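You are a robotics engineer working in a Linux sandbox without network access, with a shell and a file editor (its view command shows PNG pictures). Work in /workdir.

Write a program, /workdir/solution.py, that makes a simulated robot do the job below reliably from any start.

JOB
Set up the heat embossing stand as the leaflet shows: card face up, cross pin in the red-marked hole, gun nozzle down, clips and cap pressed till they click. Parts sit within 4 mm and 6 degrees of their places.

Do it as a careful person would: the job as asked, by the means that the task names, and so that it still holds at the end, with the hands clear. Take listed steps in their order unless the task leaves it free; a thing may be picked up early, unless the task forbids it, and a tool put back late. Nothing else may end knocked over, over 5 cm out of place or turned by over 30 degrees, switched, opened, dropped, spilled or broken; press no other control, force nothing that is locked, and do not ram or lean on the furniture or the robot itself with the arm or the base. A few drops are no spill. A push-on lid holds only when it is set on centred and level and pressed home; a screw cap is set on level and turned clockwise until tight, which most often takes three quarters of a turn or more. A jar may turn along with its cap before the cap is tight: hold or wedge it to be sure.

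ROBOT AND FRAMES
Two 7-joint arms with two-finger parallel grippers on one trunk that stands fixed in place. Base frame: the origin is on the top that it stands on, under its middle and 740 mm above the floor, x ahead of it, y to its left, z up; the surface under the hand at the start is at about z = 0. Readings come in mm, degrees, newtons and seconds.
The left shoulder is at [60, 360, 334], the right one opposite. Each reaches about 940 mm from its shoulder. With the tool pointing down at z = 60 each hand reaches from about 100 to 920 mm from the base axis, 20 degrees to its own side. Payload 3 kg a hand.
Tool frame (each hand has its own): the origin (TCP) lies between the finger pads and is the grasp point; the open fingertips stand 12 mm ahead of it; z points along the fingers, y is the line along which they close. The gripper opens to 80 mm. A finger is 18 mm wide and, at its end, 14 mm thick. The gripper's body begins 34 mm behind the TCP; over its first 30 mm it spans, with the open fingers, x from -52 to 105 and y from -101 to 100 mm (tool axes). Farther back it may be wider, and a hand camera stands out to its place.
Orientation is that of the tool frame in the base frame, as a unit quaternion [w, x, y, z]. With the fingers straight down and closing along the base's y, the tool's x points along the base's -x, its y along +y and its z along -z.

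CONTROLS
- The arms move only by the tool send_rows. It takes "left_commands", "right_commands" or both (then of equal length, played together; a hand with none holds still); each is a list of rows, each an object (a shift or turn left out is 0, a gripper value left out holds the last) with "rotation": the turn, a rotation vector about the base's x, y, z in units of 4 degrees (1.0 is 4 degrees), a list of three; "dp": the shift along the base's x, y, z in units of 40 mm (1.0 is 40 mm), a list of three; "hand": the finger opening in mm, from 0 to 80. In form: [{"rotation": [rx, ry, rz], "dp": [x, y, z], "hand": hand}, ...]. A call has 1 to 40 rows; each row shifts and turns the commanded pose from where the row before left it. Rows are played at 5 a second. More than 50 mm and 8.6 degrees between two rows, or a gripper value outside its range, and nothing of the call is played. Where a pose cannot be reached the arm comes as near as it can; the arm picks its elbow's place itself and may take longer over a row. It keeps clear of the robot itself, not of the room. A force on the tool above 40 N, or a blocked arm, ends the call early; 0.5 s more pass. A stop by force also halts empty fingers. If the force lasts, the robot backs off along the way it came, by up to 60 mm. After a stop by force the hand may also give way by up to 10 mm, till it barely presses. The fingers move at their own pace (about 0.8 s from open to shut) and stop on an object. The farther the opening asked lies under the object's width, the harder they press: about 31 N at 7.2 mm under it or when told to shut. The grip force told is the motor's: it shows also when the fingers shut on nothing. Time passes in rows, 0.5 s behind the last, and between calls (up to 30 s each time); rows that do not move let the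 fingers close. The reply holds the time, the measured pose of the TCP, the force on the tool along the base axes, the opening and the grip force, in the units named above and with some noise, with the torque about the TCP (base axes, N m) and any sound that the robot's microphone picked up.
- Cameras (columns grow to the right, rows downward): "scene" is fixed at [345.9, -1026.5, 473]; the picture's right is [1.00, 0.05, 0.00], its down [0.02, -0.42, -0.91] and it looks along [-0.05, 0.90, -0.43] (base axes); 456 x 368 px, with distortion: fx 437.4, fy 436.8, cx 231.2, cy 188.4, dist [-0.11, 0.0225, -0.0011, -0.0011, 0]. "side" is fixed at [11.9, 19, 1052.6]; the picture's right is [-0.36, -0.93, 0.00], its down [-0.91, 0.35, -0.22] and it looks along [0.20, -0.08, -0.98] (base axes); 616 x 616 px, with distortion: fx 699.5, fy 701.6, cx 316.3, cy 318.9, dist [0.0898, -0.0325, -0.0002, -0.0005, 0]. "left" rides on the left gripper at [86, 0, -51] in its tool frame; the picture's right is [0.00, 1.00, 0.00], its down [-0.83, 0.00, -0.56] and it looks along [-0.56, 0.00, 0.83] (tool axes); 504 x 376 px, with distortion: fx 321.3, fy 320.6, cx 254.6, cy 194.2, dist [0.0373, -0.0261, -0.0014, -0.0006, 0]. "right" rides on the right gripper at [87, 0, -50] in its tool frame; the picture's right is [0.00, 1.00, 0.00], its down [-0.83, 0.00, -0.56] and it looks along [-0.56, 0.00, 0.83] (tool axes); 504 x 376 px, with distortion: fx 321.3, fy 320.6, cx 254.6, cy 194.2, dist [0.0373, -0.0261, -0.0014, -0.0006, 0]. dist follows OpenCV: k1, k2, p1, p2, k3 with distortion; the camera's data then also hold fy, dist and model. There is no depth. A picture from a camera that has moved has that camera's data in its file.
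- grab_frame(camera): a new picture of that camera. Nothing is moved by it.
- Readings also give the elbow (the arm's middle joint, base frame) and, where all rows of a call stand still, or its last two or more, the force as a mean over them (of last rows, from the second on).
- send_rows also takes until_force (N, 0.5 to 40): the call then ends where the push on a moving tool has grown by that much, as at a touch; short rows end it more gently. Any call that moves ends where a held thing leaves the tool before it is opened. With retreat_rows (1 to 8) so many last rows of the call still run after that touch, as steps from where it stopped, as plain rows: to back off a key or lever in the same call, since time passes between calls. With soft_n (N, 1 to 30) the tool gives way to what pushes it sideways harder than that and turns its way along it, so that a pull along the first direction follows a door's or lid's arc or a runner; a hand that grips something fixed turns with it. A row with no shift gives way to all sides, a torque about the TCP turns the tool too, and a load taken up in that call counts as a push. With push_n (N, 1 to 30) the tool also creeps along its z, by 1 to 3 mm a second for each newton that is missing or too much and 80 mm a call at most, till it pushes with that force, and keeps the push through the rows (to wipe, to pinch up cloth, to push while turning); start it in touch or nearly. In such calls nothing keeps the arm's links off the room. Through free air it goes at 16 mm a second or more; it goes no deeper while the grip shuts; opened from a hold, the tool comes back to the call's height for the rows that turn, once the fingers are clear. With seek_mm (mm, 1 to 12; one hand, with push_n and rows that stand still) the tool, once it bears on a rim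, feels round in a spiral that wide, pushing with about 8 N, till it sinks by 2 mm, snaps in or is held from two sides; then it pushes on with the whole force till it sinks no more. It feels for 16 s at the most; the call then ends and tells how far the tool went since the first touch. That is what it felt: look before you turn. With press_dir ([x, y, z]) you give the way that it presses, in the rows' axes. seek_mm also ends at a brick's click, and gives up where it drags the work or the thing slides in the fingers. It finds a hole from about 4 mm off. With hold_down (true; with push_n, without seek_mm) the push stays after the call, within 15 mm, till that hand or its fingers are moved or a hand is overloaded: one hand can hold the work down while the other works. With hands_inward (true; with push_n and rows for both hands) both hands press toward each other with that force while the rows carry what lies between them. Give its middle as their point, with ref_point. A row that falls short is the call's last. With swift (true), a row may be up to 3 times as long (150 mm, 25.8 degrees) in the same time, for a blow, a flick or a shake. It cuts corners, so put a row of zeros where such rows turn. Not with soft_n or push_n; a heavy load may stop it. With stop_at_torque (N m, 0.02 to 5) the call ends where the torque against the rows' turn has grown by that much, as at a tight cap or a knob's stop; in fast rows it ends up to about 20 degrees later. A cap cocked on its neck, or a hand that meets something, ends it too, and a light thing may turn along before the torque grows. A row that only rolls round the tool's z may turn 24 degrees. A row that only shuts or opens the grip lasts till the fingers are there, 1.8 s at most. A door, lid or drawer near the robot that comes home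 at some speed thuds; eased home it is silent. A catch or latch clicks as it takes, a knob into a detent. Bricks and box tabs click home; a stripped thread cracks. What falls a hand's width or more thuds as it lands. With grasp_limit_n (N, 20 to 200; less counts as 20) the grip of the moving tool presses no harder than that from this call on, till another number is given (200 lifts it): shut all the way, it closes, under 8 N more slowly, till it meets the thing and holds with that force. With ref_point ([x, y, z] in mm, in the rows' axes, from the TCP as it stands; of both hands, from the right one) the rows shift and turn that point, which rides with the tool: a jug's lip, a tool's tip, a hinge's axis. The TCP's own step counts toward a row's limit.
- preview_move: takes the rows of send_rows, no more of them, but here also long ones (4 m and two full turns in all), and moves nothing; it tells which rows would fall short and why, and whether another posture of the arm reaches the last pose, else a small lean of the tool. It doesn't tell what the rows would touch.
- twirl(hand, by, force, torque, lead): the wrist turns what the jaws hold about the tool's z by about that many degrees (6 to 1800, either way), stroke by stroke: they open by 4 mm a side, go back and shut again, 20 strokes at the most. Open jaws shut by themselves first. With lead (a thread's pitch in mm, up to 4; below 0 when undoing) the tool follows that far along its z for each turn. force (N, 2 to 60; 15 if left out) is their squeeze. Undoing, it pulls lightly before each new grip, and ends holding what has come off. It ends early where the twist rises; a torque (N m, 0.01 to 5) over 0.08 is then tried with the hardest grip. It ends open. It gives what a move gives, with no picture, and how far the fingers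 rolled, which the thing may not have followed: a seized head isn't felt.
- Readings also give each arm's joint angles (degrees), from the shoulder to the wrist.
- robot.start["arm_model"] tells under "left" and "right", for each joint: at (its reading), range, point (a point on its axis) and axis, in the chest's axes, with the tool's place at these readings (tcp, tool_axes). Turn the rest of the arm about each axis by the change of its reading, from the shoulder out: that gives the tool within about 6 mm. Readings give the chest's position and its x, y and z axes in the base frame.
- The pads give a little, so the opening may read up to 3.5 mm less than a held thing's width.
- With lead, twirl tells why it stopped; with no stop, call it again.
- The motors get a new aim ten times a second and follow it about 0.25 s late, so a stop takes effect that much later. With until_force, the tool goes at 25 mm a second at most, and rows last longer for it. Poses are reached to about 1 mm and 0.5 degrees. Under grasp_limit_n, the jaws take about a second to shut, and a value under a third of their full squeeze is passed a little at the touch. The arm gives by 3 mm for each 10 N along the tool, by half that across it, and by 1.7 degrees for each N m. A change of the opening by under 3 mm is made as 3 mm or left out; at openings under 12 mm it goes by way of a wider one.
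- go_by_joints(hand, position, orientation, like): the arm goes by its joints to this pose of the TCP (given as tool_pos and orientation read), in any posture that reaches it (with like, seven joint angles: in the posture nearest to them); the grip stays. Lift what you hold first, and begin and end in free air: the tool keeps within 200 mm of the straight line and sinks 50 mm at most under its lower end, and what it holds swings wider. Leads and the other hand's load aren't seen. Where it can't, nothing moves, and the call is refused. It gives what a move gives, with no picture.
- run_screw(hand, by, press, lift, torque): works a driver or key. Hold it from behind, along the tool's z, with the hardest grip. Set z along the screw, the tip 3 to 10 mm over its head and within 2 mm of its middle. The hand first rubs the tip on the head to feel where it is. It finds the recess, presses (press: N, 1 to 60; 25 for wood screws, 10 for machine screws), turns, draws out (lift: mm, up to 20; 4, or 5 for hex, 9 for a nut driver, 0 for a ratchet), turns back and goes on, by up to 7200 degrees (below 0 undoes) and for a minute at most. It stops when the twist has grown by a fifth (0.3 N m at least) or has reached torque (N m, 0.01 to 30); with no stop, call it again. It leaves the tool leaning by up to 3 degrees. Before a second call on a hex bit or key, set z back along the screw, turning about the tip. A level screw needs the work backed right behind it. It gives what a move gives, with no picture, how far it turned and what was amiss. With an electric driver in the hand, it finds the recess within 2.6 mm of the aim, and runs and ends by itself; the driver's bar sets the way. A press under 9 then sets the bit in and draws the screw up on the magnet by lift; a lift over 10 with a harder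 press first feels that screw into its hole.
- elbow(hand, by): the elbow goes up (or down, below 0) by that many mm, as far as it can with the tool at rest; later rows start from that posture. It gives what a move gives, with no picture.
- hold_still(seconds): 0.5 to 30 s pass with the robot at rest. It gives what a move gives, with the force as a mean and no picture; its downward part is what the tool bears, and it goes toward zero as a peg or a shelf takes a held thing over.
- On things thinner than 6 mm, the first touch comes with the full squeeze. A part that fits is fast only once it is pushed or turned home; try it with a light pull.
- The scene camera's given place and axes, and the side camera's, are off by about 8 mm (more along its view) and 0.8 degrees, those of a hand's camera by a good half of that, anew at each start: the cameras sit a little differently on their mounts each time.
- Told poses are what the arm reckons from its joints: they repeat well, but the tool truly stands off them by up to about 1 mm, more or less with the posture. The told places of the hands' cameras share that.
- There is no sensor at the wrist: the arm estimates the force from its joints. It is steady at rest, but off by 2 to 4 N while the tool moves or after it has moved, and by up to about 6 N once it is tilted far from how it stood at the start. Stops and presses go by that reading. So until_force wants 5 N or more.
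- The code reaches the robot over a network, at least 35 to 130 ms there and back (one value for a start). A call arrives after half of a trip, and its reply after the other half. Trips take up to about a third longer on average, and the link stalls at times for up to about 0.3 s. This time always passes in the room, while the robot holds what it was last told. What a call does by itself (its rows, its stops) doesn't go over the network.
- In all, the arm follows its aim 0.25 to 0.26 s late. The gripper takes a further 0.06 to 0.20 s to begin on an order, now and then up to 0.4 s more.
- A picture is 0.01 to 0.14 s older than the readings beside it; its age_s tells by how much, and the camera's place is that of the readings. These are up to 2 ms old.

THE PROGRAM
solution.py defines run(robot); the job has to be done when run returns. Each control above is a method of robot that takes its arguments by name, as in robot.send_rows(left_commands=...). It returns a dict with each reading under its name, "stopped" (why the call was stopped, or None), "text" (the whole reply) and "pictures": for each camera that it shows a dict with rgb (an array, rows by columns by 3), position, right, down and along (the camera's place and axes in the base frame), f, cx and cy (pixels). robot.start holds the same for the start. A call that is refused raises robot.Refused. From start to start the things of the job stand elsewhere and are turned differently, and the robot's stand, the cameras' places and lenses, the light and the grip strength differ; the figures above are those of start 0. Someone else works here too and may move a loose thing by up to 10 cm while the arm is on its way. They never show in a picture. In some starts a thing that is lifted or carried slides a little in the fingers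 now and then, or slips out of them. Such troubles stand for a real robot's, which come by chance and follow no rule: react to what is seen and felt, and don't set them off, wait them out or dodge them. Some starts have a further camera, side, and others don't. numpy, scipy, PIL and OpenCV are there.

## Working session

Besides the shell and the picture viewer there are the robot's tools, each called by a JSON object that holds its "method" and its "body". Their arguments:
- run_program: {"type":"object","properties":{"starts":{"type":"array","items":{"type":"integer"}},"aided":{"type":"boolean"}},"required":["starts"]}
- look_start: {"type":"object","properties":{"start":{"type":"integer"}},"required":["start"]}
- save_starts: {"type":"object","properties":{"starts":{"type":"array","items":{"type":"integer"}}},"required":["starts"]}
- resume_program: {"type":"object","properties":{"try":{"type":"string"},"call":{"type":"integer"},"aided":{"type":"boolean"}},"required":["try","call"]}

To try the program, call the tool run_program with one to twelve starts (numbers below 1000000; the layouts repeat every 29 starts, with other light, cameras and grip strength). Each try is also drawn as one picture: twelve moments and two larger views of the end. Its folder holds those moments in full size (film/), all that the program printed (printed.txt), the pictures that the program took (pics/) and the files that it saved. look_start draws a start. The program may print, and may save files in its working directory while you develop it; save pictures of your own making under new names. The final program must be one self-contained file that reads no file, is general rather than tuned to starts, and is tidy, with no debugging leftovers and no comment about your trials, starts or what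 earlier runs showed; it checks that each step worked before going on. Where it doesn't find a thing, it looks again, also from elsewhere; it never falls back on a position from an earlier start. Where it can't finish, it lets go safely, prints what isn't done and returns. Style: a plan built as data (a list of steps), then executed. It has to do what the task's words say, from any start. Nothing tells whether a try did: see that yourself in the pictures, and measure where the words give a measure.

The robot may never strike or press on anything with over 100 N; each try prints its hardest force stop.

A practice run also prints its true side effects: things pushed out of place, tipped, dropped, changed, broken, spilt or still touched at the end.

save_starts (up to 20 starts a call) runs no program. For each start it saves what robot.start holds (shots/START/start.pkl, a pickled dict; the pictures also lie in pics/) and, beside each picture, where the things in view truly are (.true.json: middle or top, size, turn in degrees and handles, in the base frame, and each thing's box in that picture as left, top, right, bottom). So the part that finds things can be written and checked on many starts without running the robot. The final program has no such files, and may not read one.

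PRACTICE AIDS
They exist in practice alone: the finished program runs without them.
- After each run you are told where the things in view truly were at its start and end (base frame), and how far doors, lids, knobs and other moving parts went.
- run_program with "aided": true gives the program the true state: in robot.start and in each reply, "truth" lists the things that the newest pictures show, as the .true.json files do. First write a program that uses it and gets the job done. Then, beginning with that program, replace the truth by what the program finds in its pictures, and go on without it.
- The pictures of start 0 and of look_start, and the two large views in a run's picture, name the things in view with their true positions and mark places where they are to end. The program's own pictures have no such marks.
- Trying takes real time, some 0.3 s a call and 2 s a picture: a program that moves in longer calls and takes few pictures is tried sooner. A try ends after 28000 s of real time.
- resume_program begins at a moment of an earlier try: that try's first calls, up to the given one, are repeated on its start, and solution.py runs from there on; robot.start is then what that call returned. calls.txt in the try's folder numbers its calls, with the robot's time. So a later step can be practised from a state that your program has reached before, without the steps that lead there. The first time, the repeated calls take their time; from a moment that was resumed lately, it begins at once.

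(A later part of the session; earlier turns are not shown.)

```bash
cd /workdir; ls; ls runs; wc -l src/*.py; cat src/a_geometry.py src/b_shapes.py
```

```text
base.py
dev.py
geo.py
main.py
meas.py
mont.py
pics
runs
s1.py
s2.py
s3.py
shape.py
shots
solution.py
src
start0
t1.py
t2.py
tab.py
v
002_start1
004_start0
005_start0
006_start1
007_start1
008_start1
009_start0
009_start1
009_start10
009_start11
009_start2
009_start3
009_start4
009_start5
009_start6
009_start7
009_start8
009_start9
  280 src/a_geometry.py
   56 src/b_shapes.py
  259 src/c_vision.py
  112 src/d_finding.py
  707 total
"""Set up the heat embossing stand as its leaflet shows.

Every part is described by a few prisms. The hand cameras find it by its colour and measure it by
fitting the edges of those prisms; the same prisms serve to plan grips and paths that touch nothing
else. Lengths are in mm, angles in degrees, forces in N; poses are 4 x 4 matrices in the base frame.
"""
import itertools
from dataclasses import dataclass, field, replace
from functools import cached_property

import cv2
import numpy as np
from scipy.spatial.transform import Rotation

X, Y, Z = np.eye(3)


class Trouble(Exception):
    """A step did not work; the text says what was seen or felt."""


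# ---------------------------------------------------------------- poses

def unit(vectors):
    return vectors / np.maximum(np.linalg.norm(vectors, axis=-1, keepdims=True), 1e-9)


def dot(a, b):
    return (a * b).sum(-1)


def frame(rotation, position):
    pose = np.eye(4)
    pose[:3, :3], pose[:3, 3] = rotation, position
    return pose


def shift(vector):
    return frame(np.eye(3), vector)


def turn(vector, about=(0, 0, 0)):
    """The turn by a rotation vector about a point."""
    rotation = Rotation.from_rotvec(np.radians(vector)).as_matrix()
    return frame(rotation, about - rotation @ about)


def inverse(pose):
    return frame(pose[:3, :3].T, -pose[:3, 3] @ pose[:3, :3])


def carry(pose, points):
    """Points of a frame as seen from outside it; for a stack of poses, once for each."""
    points = np.asarray(points)
    offset = pose[..., :3, 3] if points.ndim == 1 else pose[..., None, :3, 3]
    return points @ np.swapaxes(pose[..., :3, :3], -1, -2) + offset


def turn_between(start, end):
    return np.degrees(Rotation.from_matrix(end[:3, :3] @ start[:3, :3].T).as_rotvec())


def angle(a, b):
    return np.degrees(np.arccos(np.clip(dot(a, b), -1, 1)))


def swing(a, b):
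    """The shortest rotation vector that takes direction a to direction b."""
    return unit(np.cross(a, b) + 1e-7 * Y) * angle(a, b)


def distance(a, b):
    return np.linalg.norm(a - b, axis=-1)


# ---------------------------------------------------------------- shapes

@dataclass(eq=False)
class Prism:
    """A box (size along x, y) or a round body (diameter at foot, top) along its part's z."""
    round: bool
    size: tuple
    heights: tuple
    paint: str = None
    at: tuple = (0, 0)
    bore: float = 0
    bevel: float = 0
    edges: str = "top foot side"

    @cached_property
    def middle(self):
        return np.array([*self.at, np.mean(self.heights)])

    @cached_property
    def half(self):
        across = [max(self.size)] * 2 if self.round else self.size
        return np.array([*across, np.ptp(self.heights)]) / 2

    def outline(self, share, step, bore=False):
        """Points and outward normals round the prism at a share of its height."""
        z = self.heights[0] + share * np.ptp(self.heights)
        a, b = np.array((self.bore, self.bore) if bore else self.size) / 2
        if self.round:
            radius = a + share * (b - a)
            turns = np.linspace(0, 2 * np.pi, max(10, int(6.3 * radius / step)), endpoint=False)
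            normals = np.c_[np.cos(turns), np.sin(turns), 0 * turns]
            points = radius * normals
        else:
            points, normals = [], []
            for normal, along, out, half in ((X, Y, a, b), (Y, X, b, a)):
                count = int(2 * half / step) + 1
                run = (np.arange(count)[:, None] - (count - 1) / 2) * 2 * half / (count + 0.4)
                for sign in (1, -1):
                    points.append(sign * out * normal + run * along)
                    normals.append(np.tile(sign * normal, (count, 1)))
            points, normals = np.vstack(points), np.vstack(normals)
        return points + [*self.at, z], -normals if bore else normals

    def skin(self, step):
        """Points all over the surface."""
        shares = np.linspace(0, 1, int(2 * self.half[2] / step) + 2)
        points = [self.outline(share, step)[0] for share in shares]
        inner = self.bore / 2 / self.half[0]
        count = int((1 - inner) * min(self.half[:2]) / step) + 1
        for share, scale in itertools.product((0, 1), (np.arange(count) + 0.5) / count):
            scale = inner + (1 - inner) * scale
            rim = self.outline(share, step / scale)[0]
            points.append(self.middle + (rim - self.middle) * [scale, scale, 1])
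        return np.vstack(points)

    def contour(self, eye, step):
        """Points and tangents of the edges that may show, and whether each is an outline."""
        found = []
        for name, share, up in (("top", 1, Z), ("foot", 0, -Z)):
            for bore in {False, self.bore > 0} if name in self.edges else ():
                points, normals = self.outline(share, step, bore)
                tangents, rays = np.cross(normals, up), eye - points
                outer = (dot(normals, rays) > 0) != (rays @ up > 0)
                if self.bevel and not bore:
                    bulge = unit(np.cross(tangents, rays))
                    bulge *= np.sign(dot(bulge, normals + up))[:, None]
                    bulge = np.where(outer[:, None], bulge, unit(normals + up))
                    points = points + self.bevel * (bulge - normals - up)
                keep = outer | (self.bevel < 1.2) | bore
                found.append((points[keep], tangents[keep], outer[keep]))
        if "side" in self.edges:
            height = 2 * self.half[2]
            count = int(height / step) + 1
            shares = 0.5 + ((np.arange(count)[:, None] + 0.5) / count - 0.5) * (0.9 - 2 * self.bevel / height)
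            axis = np.array([*self.at, self.heights[0]]) + shares * height * Z
            eye = eye - [*self.at, self.heights[0]]
            if self.round:
                foot, slope = self.size[0] / 2, (self.size[1] - self.size[0]) / 2 / height
                share = (foot + slope * eye[2]) / max(np.hypot(*eye[:2]), 1e-6)
                for sign in (1, -1) if abs(share) < 0.99 else ():
                    heading = np.arctan2(eye[1], eye[0]) + sign * np.arccos(share)
                    out = np.array([np.cos(heading), np.sin(heading), 0])
                    found.append((axis + (foot + slope * height * shares) * out,
                                  np.tile(unit(Z + slope * out), (count, 1)), np.full(count, True)))
            else:
                for signs in itertools.product((1, -1), repeat=2):
                    facing = eye[:2] * signs > self.half[:2]
                    found.append((axis + [*(self.half[:2] * signs), 0], np.tile(Z, (count, 1)),
                                  np.full(count, facing[0] != facing[1])))
        return found

    def crossing(self, starts, rays, half):
        """Where rays enter and leave an endless prism of this kind and half size."""
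        if self.round:
            a, b = dot(rays, rays), dot(starts, rays)
            root = np.sqrt(np.maximum(b * b - a * (dot(starts, starts) - half[0] ** 2), 0))
            return (-b - root) / a, (-b + root) / a
        low, high = (-half - starts) / rays, (half - starts) / rays
        return np.minimum(low, high).max(1), np.maximum(low, high).min(1)

    def hides(self, points, eye, grow):
        """Which of the points the prism, grown by so much, hides from the eye."""
        starts, rays = points - self.middle, eye - points + 1e-7
        half = self.half + grow - 0.35 * self.bevel
        if self.round:
            half[:2] -= np.ptp(self.size) / 2
        low, high = (-half[2] - starts[:, 2]) / rays[:, 2], (half[2] - starts[:, 2]) / rays[:, 2]
        enter, leave = self.crossing(starts[:, :2], rays[:, :2], half[:2])
        enter = np.maximum(np.maximum(enter, np.minimum(low, high)), 0)
        leave = np.minimum(np.minimum(leave, np.maximum(low, high)), 1)
        hidden = leave > enter
        if self.bore:
            low, high = self.crossing(starts[:, :2], rays[:, :2], np.full(2, self.bore / 2 - grow))
            hidden &= (low > enter) | (high < leave)
        return hidden

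    def gap(self, points):
        """The distance of points from the prism, below zero within it."""
        over = np.abs(points - self.middle)
        if self.round:
            over = np.c_[np.hypot(over[:, 0], over[:, 1]), over[:, 2]] - self.half[1:]
        else:
            over = over - self.half
        return np.linalg.norm(np.maximum(over, 0), axis=1) + np.minimum(over.max(1), 0)


def box(length, width, low, high, paint=None, **more):
    return Prism(False, (length, width), (low, high), paint, **more)


def tube(diameter, low, high, paint=None, top=None, **more):
    return Prism(True, (diameter, top or diameter), (low, high), paint, **more)


@dataclass(eq=False)
class Shape:
    prisms: list

    @cached_property
    def bounds(self):
        return (np.min([p.middle - p.half for p in self.prisms], 0),
                np.max([p.middle + p.half for p in self.prisms], 0))

    @cached_property
    def middle(self):
        return np.mean(self.bounds, 0)

    @cached_property
    def radius(self):
        return distance(*self.bounds) / 2

    @cached_property
    def step(self):
        return 1.5 + self.radius / 25

    @cached_property
    def skin(self):
        """Points on the surface and the paint at each."""
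        skins = [(prism.skin(2 * self.step), prism.paint) for prism in self.prisms]
        return (np.vstack([points for points, _ in skins]),
                np.concatenate([[paint or ""] * len(points) for points, paint in skins]))

    def contour(self, eye):
        found = [edge for prism in self.prisms for edge in prism.contour(eye, self.step)]
        return [np.concatenate(column) for column in zip(*found)]

    def hides(self, points, eye, grow):
        return np.any([prism.hides(points, eye, grow) for prism in self.prisms], 0)

    def gap(self, points):
        return np.min([prism.gap(points) for prism in self.prisms], 0)


@dataclass(eq=False)
class Body:
    """A shape at a pose."""
    shape: Shape
    pose: np.ndarray

    @property
    def middle(self):
        return carry(self.pose, self.shape.middle)

    @property
    def points(self):
        return carry(self.pose, self.shape.skin[0])

    def moved(self, motion):
        return Body(self.shape, motion @ self.pose)

    def hides(self, points, eye, grow):
        back = inverse(self.pose)
        return self.shape.hides(carry(back, points), carry(back, eye), grow)

    def gap(self, points, reach=40):
        """The distance of points from the body, counted up to reach."""
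        local = carry(inverse(self.pose), points)
        low, high = self.shape.bounds
        near = ((local > low - reach) & (local < high + reach)).all(-1)
        gaps = np.full(near.shape, float(reach))
        if near.any():
            gaps[near] = np.minimum(self.shape.gap(local[near]), reach)
        return gaps


# ---------------------------------------------------------------- the kit

PLATE = 14
RINGS = [(-50, -86), (0, -86), (50, -86)]
SEAT = (-28, 35)
STUDS = [(-28, -18), (-28, 88)]
SOCKET = (48, 35)
HOLES = [62, 87, 112]
POWDERS = ["gold", "copper", "silver"]
HOLDER_REACH = 76

BASE = Shape(
    [box(149.6, 229.2, 0, PLATE, "slate", bevel=0.8),
     box(32.6, 32.6, PLATE, 43, "slate", at=SOCKET, bore=20.8, edges="top side")]
    + [tube(42, PLATE, 21.8, at=ring, bore=33) for ring in RINGS]
    + [prism for stud in STUDS for prism in (
        box(39.7, 15.7, PLATE, 19, at=stud, edges="top"),
        tube(16, 19, 25, at=stud, edges="top"),
        tube(5.8, 25, 32, at=stud, edges="top"))]
    + [box(3, 12, PLATE, 17, at=(SEAT[0] + x, SEAT[1] + y), edges="top")
       for x in (-30.6, 30.6) for y in (-36, 36)])
TILE = Shape([box(56, 88, 0, 8, "white", bevel=0.8)])
CARD = Shape([box(54, 80, 0, 3, "black")])
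CLIP = Shape([tube(34.2, 0, 3, "red", bevel=0.6), tube(18, 3, 18, "red", bevel=2.2, edges="top side")])
POTS = {powder: Shape([tube(32, 0, 27, powder, bevel=1.2, edges="foot side"),
                       tube(34.2, 27, 37.4, "white", bevel=0.8),
                       tube(26.8, 37, 37.6, powder, edges="top")]) for powder in POWDERS}
COLUMN = Shape([box(19.8, 19.8, 0, 150, "steel"), tube(8, 150, 157.6, "steel", edges="top side")])
PIN = Shape([tube(18, 0, 16, "orange", bevel=1.8), tube(5.4, 16, 53, "steel", edges="side"),
             tube(5.4, 53, 56, top=2, edges="top")])
HOLDER = Shape([box(30.5, 30.5, 0, 32, "black", bore=20.6),
                box(36, 13.5, 0, 15.8, "black", at=(-32.5, 0), edges="top foot"),
                tube(54, 0, 15.8, "black", at=(-HOLDER_REACH, 0), bore=37.8)])
CAP = Shape([tube(28, 0, 8, "black", bevel=1.2, edges="foot"), tube(28, 2, 16, "black", bevel=3, edges="top side")])
GUN = Shape([tube(19, 0, 26, "steel", top=33.5, edges="foot side"),
             tube(37, 26, 44, "teal", edges="foot side"), tube(46, 44, 150, "teal"),
             tube(46, 150, 190, "black", bevel=7, edges="top side")])
BOARD = Shape([box(330, 780, 0, 9, "purple", edges="top")])
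LEAFLET_FOOT = Shape([box(30, 420, 0, 2, "white")])
LEAFLET = Shape([box(310, 430, -10, 0, at=(150, 0))])
LEAFLET_SLOPE = 61

# ---------------------------------------------------------------- the robot and its room

SIDES = {"left": 1, "right": -1}
FINGERTIP = 12
PAD_CORNER = np.array([9.0, 9.35, 10.0])


def fingers(gap):
    """Both fingers in the tool frame."""
    return Shape([box(length, width, low, high, at=(0, side * (gap / 2 + out)))
                  for side in (1, -1) for length, width, out, low, high in (
                      (18, 14, 7, -7, FINGERTIP), (19, 13, 13.5, -20, -7), (21, 16, 18, -36, -20))])
```

```bash
cd /workdir; cat src/c_vision.py src/d_finding.py
```

```text
# ---------------------------------------------------------------- pictures

PAINTS = {"purple": (94, 78, 98), "wood": (136, 117, 88), "black": (49, 46, 47), "slate": (63, 63, 64),
          "steel": (112, 104, 106), "silver": (123, 120, 124), "white": (150, 144, 141),
          "red": (122, 45, 40), "copper": (135, 78, 60), "orange": (145, 88, 48),
          "gold": (150, 118, 62), "teal": (60, 112, 117)}


def hues(colours):
    """Two opponent hues and the brightness, all as logarithms."""
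    red, green, blue = np.moveaxis(np.log(np.asarray(colours, np.float32) + 8), -1, 0)
    return np.stack([red - green, green - blue, (red + green + blue) / 3], -1)


def lookup(image, pixels):
    pixels = np.asarray(pixels, np.float32)
    return cv2.remap(image, pixels[..., 0], pixels[..., 1], cv2.INTER_LINEAR, borderMode=cv2.BORDER_REPLICATE)


@dataclass(eq=False)
class Mount:
    """How a hand camera truly sits, in the frame that it is told to have."""
    pose: np.ndarray = field(default_factory=lambda: np.eye(4))


class View:
    """One picture of a hand camera."""

    def __init__(self, picture, tool, gap, mount):
        self.image = picture["rgb"].astype(np.float32)
        axes = np.transpose([picture["right"], picture["down"], picture["along"]])
        self.told = frame(Rotation.from_matrix(axes).as_matrix(), picture["position"])
        self.focal = np.array([picture["f"], picture.get("fy", picture["f"])])
        self.centre = np.array([picture["cx"], picture["cy"]])
        self.lens = picture.get("dist", [0] * 5)
        self.tool, self.gap, self.mount = tool, gap, mount
        self.fingers = Body(fingers(gap), tool)

    @property
    def camera(self):
        return self.told @ self.mount.pose

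    @property
    def eye(self):
        return self.camera[:3, 3]

    def project(self, points):
        """The pixels of points, and whether they lie within the picture."""
        x, y, depth = np.moveaxis(carry(inverse(self.camera), points), -1, 0)
        x, y = x / np.maximum(depth, 1), y / np.maximum(depth, 1)
        k1, k2, p1, p2, k3 = self.lens
        square = np.minimum(x * x + y * y, 1.5)
        scale = 1 + square * (k1 + square * (k2 + square * k3))
        pixels = np.stack([x * scale + 2 * p1 * x * y + p2 * (square + 2 * x * x),
                           y * scale + 2 * p2 * x * y + p1 * (square + 2 * y * y)], -1) * self.focal + self.centre
        size = np.array(self.image.shape[1::-1])
        return pixels, (depth > 25) & (square < 1.5) & ((pixels > 3) & (pixels < size - 4)).all(-1)

    def sees(self, points, body=None, others=()):
        """Which points are in the picture and hidden neither by their own body nor by others."""
        eye = self.eye
        seen = self.project(points)[1]
        if not seen.any():
            return seen
        seen &= ~self.fingers.hides(points, eye, 1.0)
        if body:
            seen &= ~body.hides(points, eye, -0.2)
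        for other in others:
            ray = unit(other.middle - eye)
            if distance(points - eye, (points - eye) @ ray[:, None] * ray).min() < 1.6 * other.shape.radius:
                seen &= ~other.hides(points, eye, -0.1)
        return seen

    @cached_property
    def tones(self):
        """The hues of the picture, freed of the light that falls on the board and the table."""
        tones = hues(cv2.GaussianBlur(self.image, (0, 0), 0.8))
        purple, wood = hues(PAINTS["purple"]), hues(PAINTS["wood"])
        cast = np.zeros(3)
        for width in (0.2, 0.12):
            masks = [distance(tones[..., :2] - cast[:2], paint[:2]) < width for paint in (purple, wood)]
            light = np.where(masks[0][..., None], tones - purple, tones - wood)
            ground = masks[0] | masks[1]
            if ground.mean() > 0.03:
                cast = np.median(light[ground], 0)
        ground &= tones[..., 2] > cast[2] + purple[2] - 0.6
        small = cv2.resize(np.dstack([light - cast, np.ones(ground.shape)]) * ground[..., None], None,
                           fx=0.125, fy=0.125, interpolation=cv2.INTER_AREA)
        small = cv2.resize(cv2.GaussianBlur(small, (0, 0), 3), ground.shape[::-1])
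        return (tones - cast - small[..., :3] / (small[..., 3:] + 0.03)).astype(np.float32)

    @cached_property
    def paints(self):
        """For each paint, how much every pixel looks like it."""
        found = {}
        for name, colour in PAINTS.items():
            tone = hues(colour)
            spread = 0.09 + 0.16 * np.hypot(*tone[:2])
            found[name] = 1 / (1 + np.square(np.square((self.tones - tone) / [spread, spread, 0.45]).sum(-1) / 2))
        return {name: image.astype(np.float32) for name, image in found.items()}

    def trace(self, points, tangents):
        """Pixels of edge points, their normals there, and pixels moved for each mm that a point moves."""
        pixels = self.project(points)[0]
        normals = unit(self.project(points + 0.1 * tangents)[0] - pixels)[:, ::-1] * [1, -1]
        across = unit(np.cross(tangents, points - self.eye))
        return pixels, normals, across * dot(self.project(points + 0.1 * across)[0] - pixels, normals)[:, None] * 10

    def edges(self, body, others=()):
        """The points and tangents of the body's edges that show here, and what each counts."""
        points, tangents, outer = body.shape.contour(carry(inverse(body.pose), self.eye))
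        points, tangents = carry(body.pose, points), tangents @ body.pose[:3, :3].T
        seen = self.sees(points, body, others)
        return points[seen], tangents[seen], np.where(outer, 1, 0.5)[seen]

    def search(self, pixels, normals, reach):
        """How far along its normal the best edge lies from each pixel, and how clear it is."""
        steps = np.arange(-reach - 2, reach + 2.01, 0.5)
        line = pixels[:, None] + steps[:, None] * normals[:, None]
        along = normals[:, None, ::-1] * [1, -1]
        profile = sum(lookup(self.image, line + side * along) for side in (-1.2, 0, 1.2)) / 3
        window = (profile[:, 2:] + profile[:, 1:-1] + profile[:, :-2]) / 3
        contrast, steps = distance(window[:, 4:], window[:, :-4]), steps[4:-4]
        peaks = (contrast[:, 1:-1] >= contrast[:, 2:]) & (contrast[:, 1:-1] >= contrast[:, :-2])
        best = np.argmax(peaks * contrast[:, 1:-1] * np.exp(-np.square(steps / reach)), 1)
        rows = np.arange(len(best))
        before, peak, after = (contrast[rows, best + k] for k in range(3))
        offsets = steps[best] + np.clip(0.25 * (before - after) / np.minimum(before - 2 * peak + after, -1e-6),
                                        -0.25, 0.25)
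        clear = peak / np.sqrt(profile[rows, best + 4].mean(-1) + 10)
        return offsets, peaks[rows, best] * np.clip((clear - 0.5) / 1.5, 0, 1)


# ---------------------------------------------------------------- fitting edges

def levers(points, slopes, pivot):
    """Pixels that edge points move for each mm of shift and each degree of turn about a pivot."""
    return np.c_[slopes, np.radians(np.cross(points - pivot, slopes))]


def solve(rows, offsets, weights, prior, done, scale):
    """The robust least-squares step; prior holds the inverse spreads, done the way gone so far."""
    step = np.zeros(rows.shape[1])
    stiffness = prior.T @ prior
    for widen in (3, 2, 1.4, 1, 1):
        weighted = rows.T * weights / (1 + np.square((offsets - rows @ step) / (scale * widen)))
        step = np.linalg.solve(weighted @ rows + stiffness, weighted @ offsets - stiffness @ done)
    return step


def fit(body, views, spread, others=(), reach=6, axes=np.eye(3), pivot=None):
    """Move a body onto the edges in the views; spread says how far it may shift and turn."""
    pivot = body.middle if pivot is None else pivot
    prior = np.kron(np.eye(2), axes.T) * (2 / np.array(spread, float))[:, None]
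    done = np.zeros(6)
    for pixels in (reach, reach, (reach + 2) / 2, 2.5, 2):
        columns = []
        for view in views:
            points, tangents, counts = view.edges(body, others)
            if len(points):
                spots, normals, slopes = view.trace(points, tangents)
                offsets, clear = view.search(spots, normals, pixels)
                columns.append((levers(points, slopes, pivot), offsets, clear * counts))
        if not columns:
            break
        step = solve(*map(np.concatenate, zip(*columns)), prior, done, 0.2 + pixels / 6)
        body = body.moved(shift(step[:3]) @ turn(step[3:], pivot))
        pivot, done = pivot + step[:3], done + step
    return body


def paint_share(view, points, paints):
    """How well each point shows its paint."""
    pixels = view.project(points)[0][None]
    return sum((lookup(view.paints[paint], pixels)[0] * (paints == paint) for paint in set(paints)), 0 * pixels[0, :, 0])


def agreement(body, views, others=()):
    """How well the views bear out the body's edges and its paints, from 0 to 1."""
    edges = expected = 0
    shares = [np.zeros(3)]
    skin, paints = body.points, body.shape.skin[1]
    for view in views:
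        points, tangents, counts = view.edges(body, others)
        if len(points):
            offsets, clear = view.search(*view.trace(points, tangents)[:2], 2)
            edges += counts @ (clear * np.exp(-np.square(offsets / 1.2)))
            expected += counts.sum()
            seen = view.sees(skin, body, others) & (paints != "")
            if seen.any():
                shares.append(paint_share(view, skin[seen], paints[seen]))
    return edges / (expected + 4) * min(1, np.mean(np.concatenate(shares)) / 0.4) ** 0.5


# ---------------------------------------------------------------- calibrating the hand cameras

def pad_edges(gap):
    """Edges of the dark finger pads in the tool frame: points, tangents, and directions into the pad."""
    run = np.linspace(0, 1, 8)[:, None]
    found = []
    for side in (1, -1):
        corner = (PAD_CORNER + gap / 2 * Y) * [1, side, 1]
        found += [(corner - (1 + 6 * run) * side * Y, side * Y, -Z), (corner - (1 + 8 * run) * Z, Z, -side * Y)]
    return [np.vstack([np.broadcast_to(edge[k], (8, 3)) for edge in found]) for k in range(3)]


def finger_view(views):
    """A view in which the fingers stay and their changing background is averaged away."""
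    view = View.__new__(View)
    view.__dict__.update(views[0].__dict__)
    view.image = np.median([each.image for each in views], 0).astype(np.float32)
    return view


def find_fingers(view):
    """Shift the camera's mount till the pads lie where the picture shows them."""
    points, _, inward = pad_edges(view.gap)
    brightness = np.log(cv2.GaussianBlur(view.image.mean(-1), (0, 0), 1.2) + 10)
    for step, count in ((1, 20), (0.25, 6)):
        shifts = step * np.array(list(itertools.product(range(-count, count + 1), repeat=3)))
        score = 0
        for point, into in zip(points, inward):
            outside, inside = (lookup(brightness, view.project(
                carry(view.tool, point + side * step * into) - shifts @ view.camera[:3, :3].T)[0].reshape(-1, 2 * count + 1, 2))
                for side in (-1, 1))
            score = score + np.minimum(outside - inside, 0.8).ravel()
        view.mount.pose = view.mount.pose @ shift(shifts[np.argmax(score)])


def calibrate(base, views):
    """Fit the base and the mounts of the cameras together; the finger pads anchor each mount."""
    mounts = list({view.mount: None for view in views})
    pads = [finger_view([view for view in views if view.mount is mount]) for mount in mounts]
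    prior = np.diag([0.01, 0.01, 0.01, 50, 50, 0.01] + ([0.1] * 3 + [2] * 3) * len(mounts))
    done = np.zeros(len(prior))
    for pixels in (10, 7, 5, 3, 2, 2):
        columns = []
        for view in views + pads:
            if view in pads:
                points, tangents, _ = pad_edges(view.gap)
                points, tangents, counts = carry(view.tool, points), tangents @ view.tool[:3, :3].T, 20
            else:
                points, tangents, counts = view.edges(base)
            if len(points):
                spots, normals, slopes = view.trace(points, tangents)
                offsets, clear = view.search(spots, normals, min(pixels, 3) if view in pads else pixels)
                rows = np.zeros((len(points), len(mounts) + 1, 6))
                rows[:, 0] = levers(points, slopes, base.middle) * (view not in pads)
                rows[:, 1 + mounts.index(view.mount)] = -levers(points, slopes, view.eye) @ np.kron(
                    np.eye(2), view.camera[:3, :3])
                columns.append((rows.reshape(len(points), -1), offsets, clear * counts))
        step = solve(*map(np.concatenate, zip(*columns)), prior, done, 0.2 + pixels / 6)
        done += step
        base = base.moved(shift(step[:3]) @ turn(step[3:6], base.middle))
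        for mount, change in zip(mounts, step[6:].reshape(-1, 6)):
            mount.pose = mount.pose @ shift(change[:3]) @ turn(change[3:])
    return base


# ---------------------------------------------------------------- finding things

CELL = 3
WORKTOP = (np.array([30, -620]), np.array([690, 540]))


def floor_height(floors, points):
    """The height of the table, the board or the base's plate under each point."""
    heights = np.zeros(len(points))
    for floor in floors:
        plate = floor.shape.prisms[0]
        within = (np.abs(carry(inverse(floor.pose), points)[:, :2]) < plate.half[:2]).all(1)
        heights[within] = np.maximum(heights[within], floor.pose[2, 3] + plate.heights[1])
    return heights


def set_on(floors, body):
    points = body.points
    return body.moved(shift(Z * np.max(floor_height(floors, points) - points[:, 2])))


def seen_from_above(views, region, height, paints):
    """Maps of how much the level at this height looks like each paint, and the map's points."""
    x, y = np.meshgrid(*(np.arange(low, high, CELL) for low, high in zip(*region)), indexing="ij")
    points = np.dstack([x, y, np.full(x.shape, height)]).astype(float)
    maps, total = {paint: 0 for paint in paints}, 1e-3
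    for view in views:
        pixels, seen = view.project(points)
        if seen.any():
            seen[seen] = view.sees(points[seen])
            weight = seen * unit(view.eye - points)[..., 2] ** 6
            total = total + weight
            for paint in paints:
                maps[paint] = maps[paint] + weight * lookup(view.paints[paint], pixels)
    return {paint: np.float32(image / total + 0 * x) for paint, image in maps.items()}, points


def stencil(body):
    """For each paint, a filter that answers to the body's look from above."""
    count = int(np.abs(body.points[:, :2]).max() / CELL) + 4
    x, y = np.meshgrid(*[np.arange(-count, count + 1.0) * CELL] * 2, indexing="ij")
    back = inverse(body.pose)
    below, eye = carry(back, np.c_[x.ravel(), y.ravel(), np.full(x.size, -300)]), carry(back, 1e6 * Z)
    shown = np.full(x.size, "-", object)
    for prism in sorted(body.shape.prisms, key=lambda p: carry(body.pose, p.middle + p.half[2] * Z)[2]):
        shown[prism.hides(below, eye, 0.35 * prism.bevel)] = prism.paint
    shown = shown.reshape(x.shape)
    inside = shown != "-"
    rim = cv2.dilate(np.uint8(inside), np.ones((7, 7), np.uint8)) > cv2.dilate(np.uint8(inside), None)
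    return {paint: np.float32((shown == paint) / inside.sum() - 0.6 * (shown == paint).sum() / inside.sum() * rim / rim.sum())
            for paint in set(shown[inside]) - {None}}


def likely_places(shape, lean, yaws, views, region=WORKTOP, others=(), count=4):
    """The bodies of this shape, leaning so and about at the board's height, that best match by colour."""
    body = Body(shape, turn(lean * Y) @ shift(-shape.middle))
    body = body.moved(shift(Z * (6 - body.points[:, 2].min())))
    widest = max(shape.prisms, key=lambda p: p.half[0] * p.half[1])
    height = max(carry(body.pose, widest.middle + end * widest.half[2] * Z)[2] for end in (1, -1))
    maps, points = seen_from_above(views, region, height, {p.paint for p in shape.prisms} - {None})
    scores = np.array([sum(cv2.filter2D(maps[paint], -1, kernel, borderType=cv2.BORDER_CONSTANT)
                           for paint, kernel in stencil(body.moved(turn(yaw * Z))).items()) for yaw in yaws])
    for other in others:
        scores[:, other.gap(points * [1, 1, 0] + body.middle) < 3] = -1
    found = []
    for _ in range(count):
        k, i, j = np.unravel_index(np.argmax(scores), scores.shape)
        found.append(body.moved(shift(points[i, j] * [1, 1, 0]) @ turn(yaws[k] * Z)))
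        alike = np.abs((yaws - yaws[k] + 180) % 360 - 180) < 50
        scores[np.ix_(alike, np.abs(np.arange(scores.shape[1]) - i) < 6, np.abs(np.arange(scores.shape[2]) - j) < 6)] = -1
    return found


def measure(guess, leans, views, floors, others, reach=6):
    """The best explanation of the views near a guess, resting flat if that will do, and its score."""
    def levelled(body):
        axis = body.pose[:3, 2]
        rest = np.radians(min(leans, key=lambda lean: abs(lean - angle(axis, Z))))
        wanted = np.cos(rest) * Z + np.sin(rest) * unit(axis * [1, 1, 0] + 1e-6 * X)
        return body.moved(turn(swing(axis, wanted), body.middle))

    def rated(body, spread, reach, bonus=0):
        body = fit(body, views, spread, others, reach)
        return body, agreement(body, views, others) * (1 + bonus)

    views = [view for view in views if view.project(guess.middle)[1]]
    views = sorted(views, key=lambda view: distance(view.eye, guess.middle))[:5]
    free = (8, 8, 8, 15, 15, 15)
    found = [rated(guess, free, reach)]
    flat = set_on(floors, levelled(guess))
    drop = flat.points[:, 2].min() - floor_height(floors, flat.points)
    if drop.max() > 3 and found[0][1] > 0.2:
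        downhill = unit((flat.points[drop > 3].mean(0) - flat.middle) * [1, 1, 0])
        for tilt in np.array([0.5, 1]) * min(35, 900 / guess.shape.radius):
            found.append(rated(set_on(floors, flat.moved(turn(tilt * np.cross(Z, downhill), flat.middle))), free, reach))
    level = levelled(max(found, key=lambda each: each[1])[0])
    found.append(rated(level, (3, 3, 3, 0.01, 0.01, 5), 3, 0.04))
    found.append(rated(set_on(floors, level), (3, 3, 0.01, 0.01, 0.01, 5), 3, 0.08))
    return max(found, key=lambda each: each[1])


def search(shape, leans, views, floors, others, region=WORKTOP):
    """The best match for a shape anywhere in the region, and its score."""
    found = []
    for lean in leans:
        plain = lean % 180 == 0 and all(prism.round for prism in shape.prisms)
        yaws = np.arange(0, 360, 360 if plain else min(15, 500 / shape.radius))
        for guess in likely_places(shape, lean, yaws, views, region, [b for b in others if b not in floors]):
            found.append(measure(set_on(floors, guess), leans, views, floors, others, 8))
    return max(found, key=lambda each: each[1])
```

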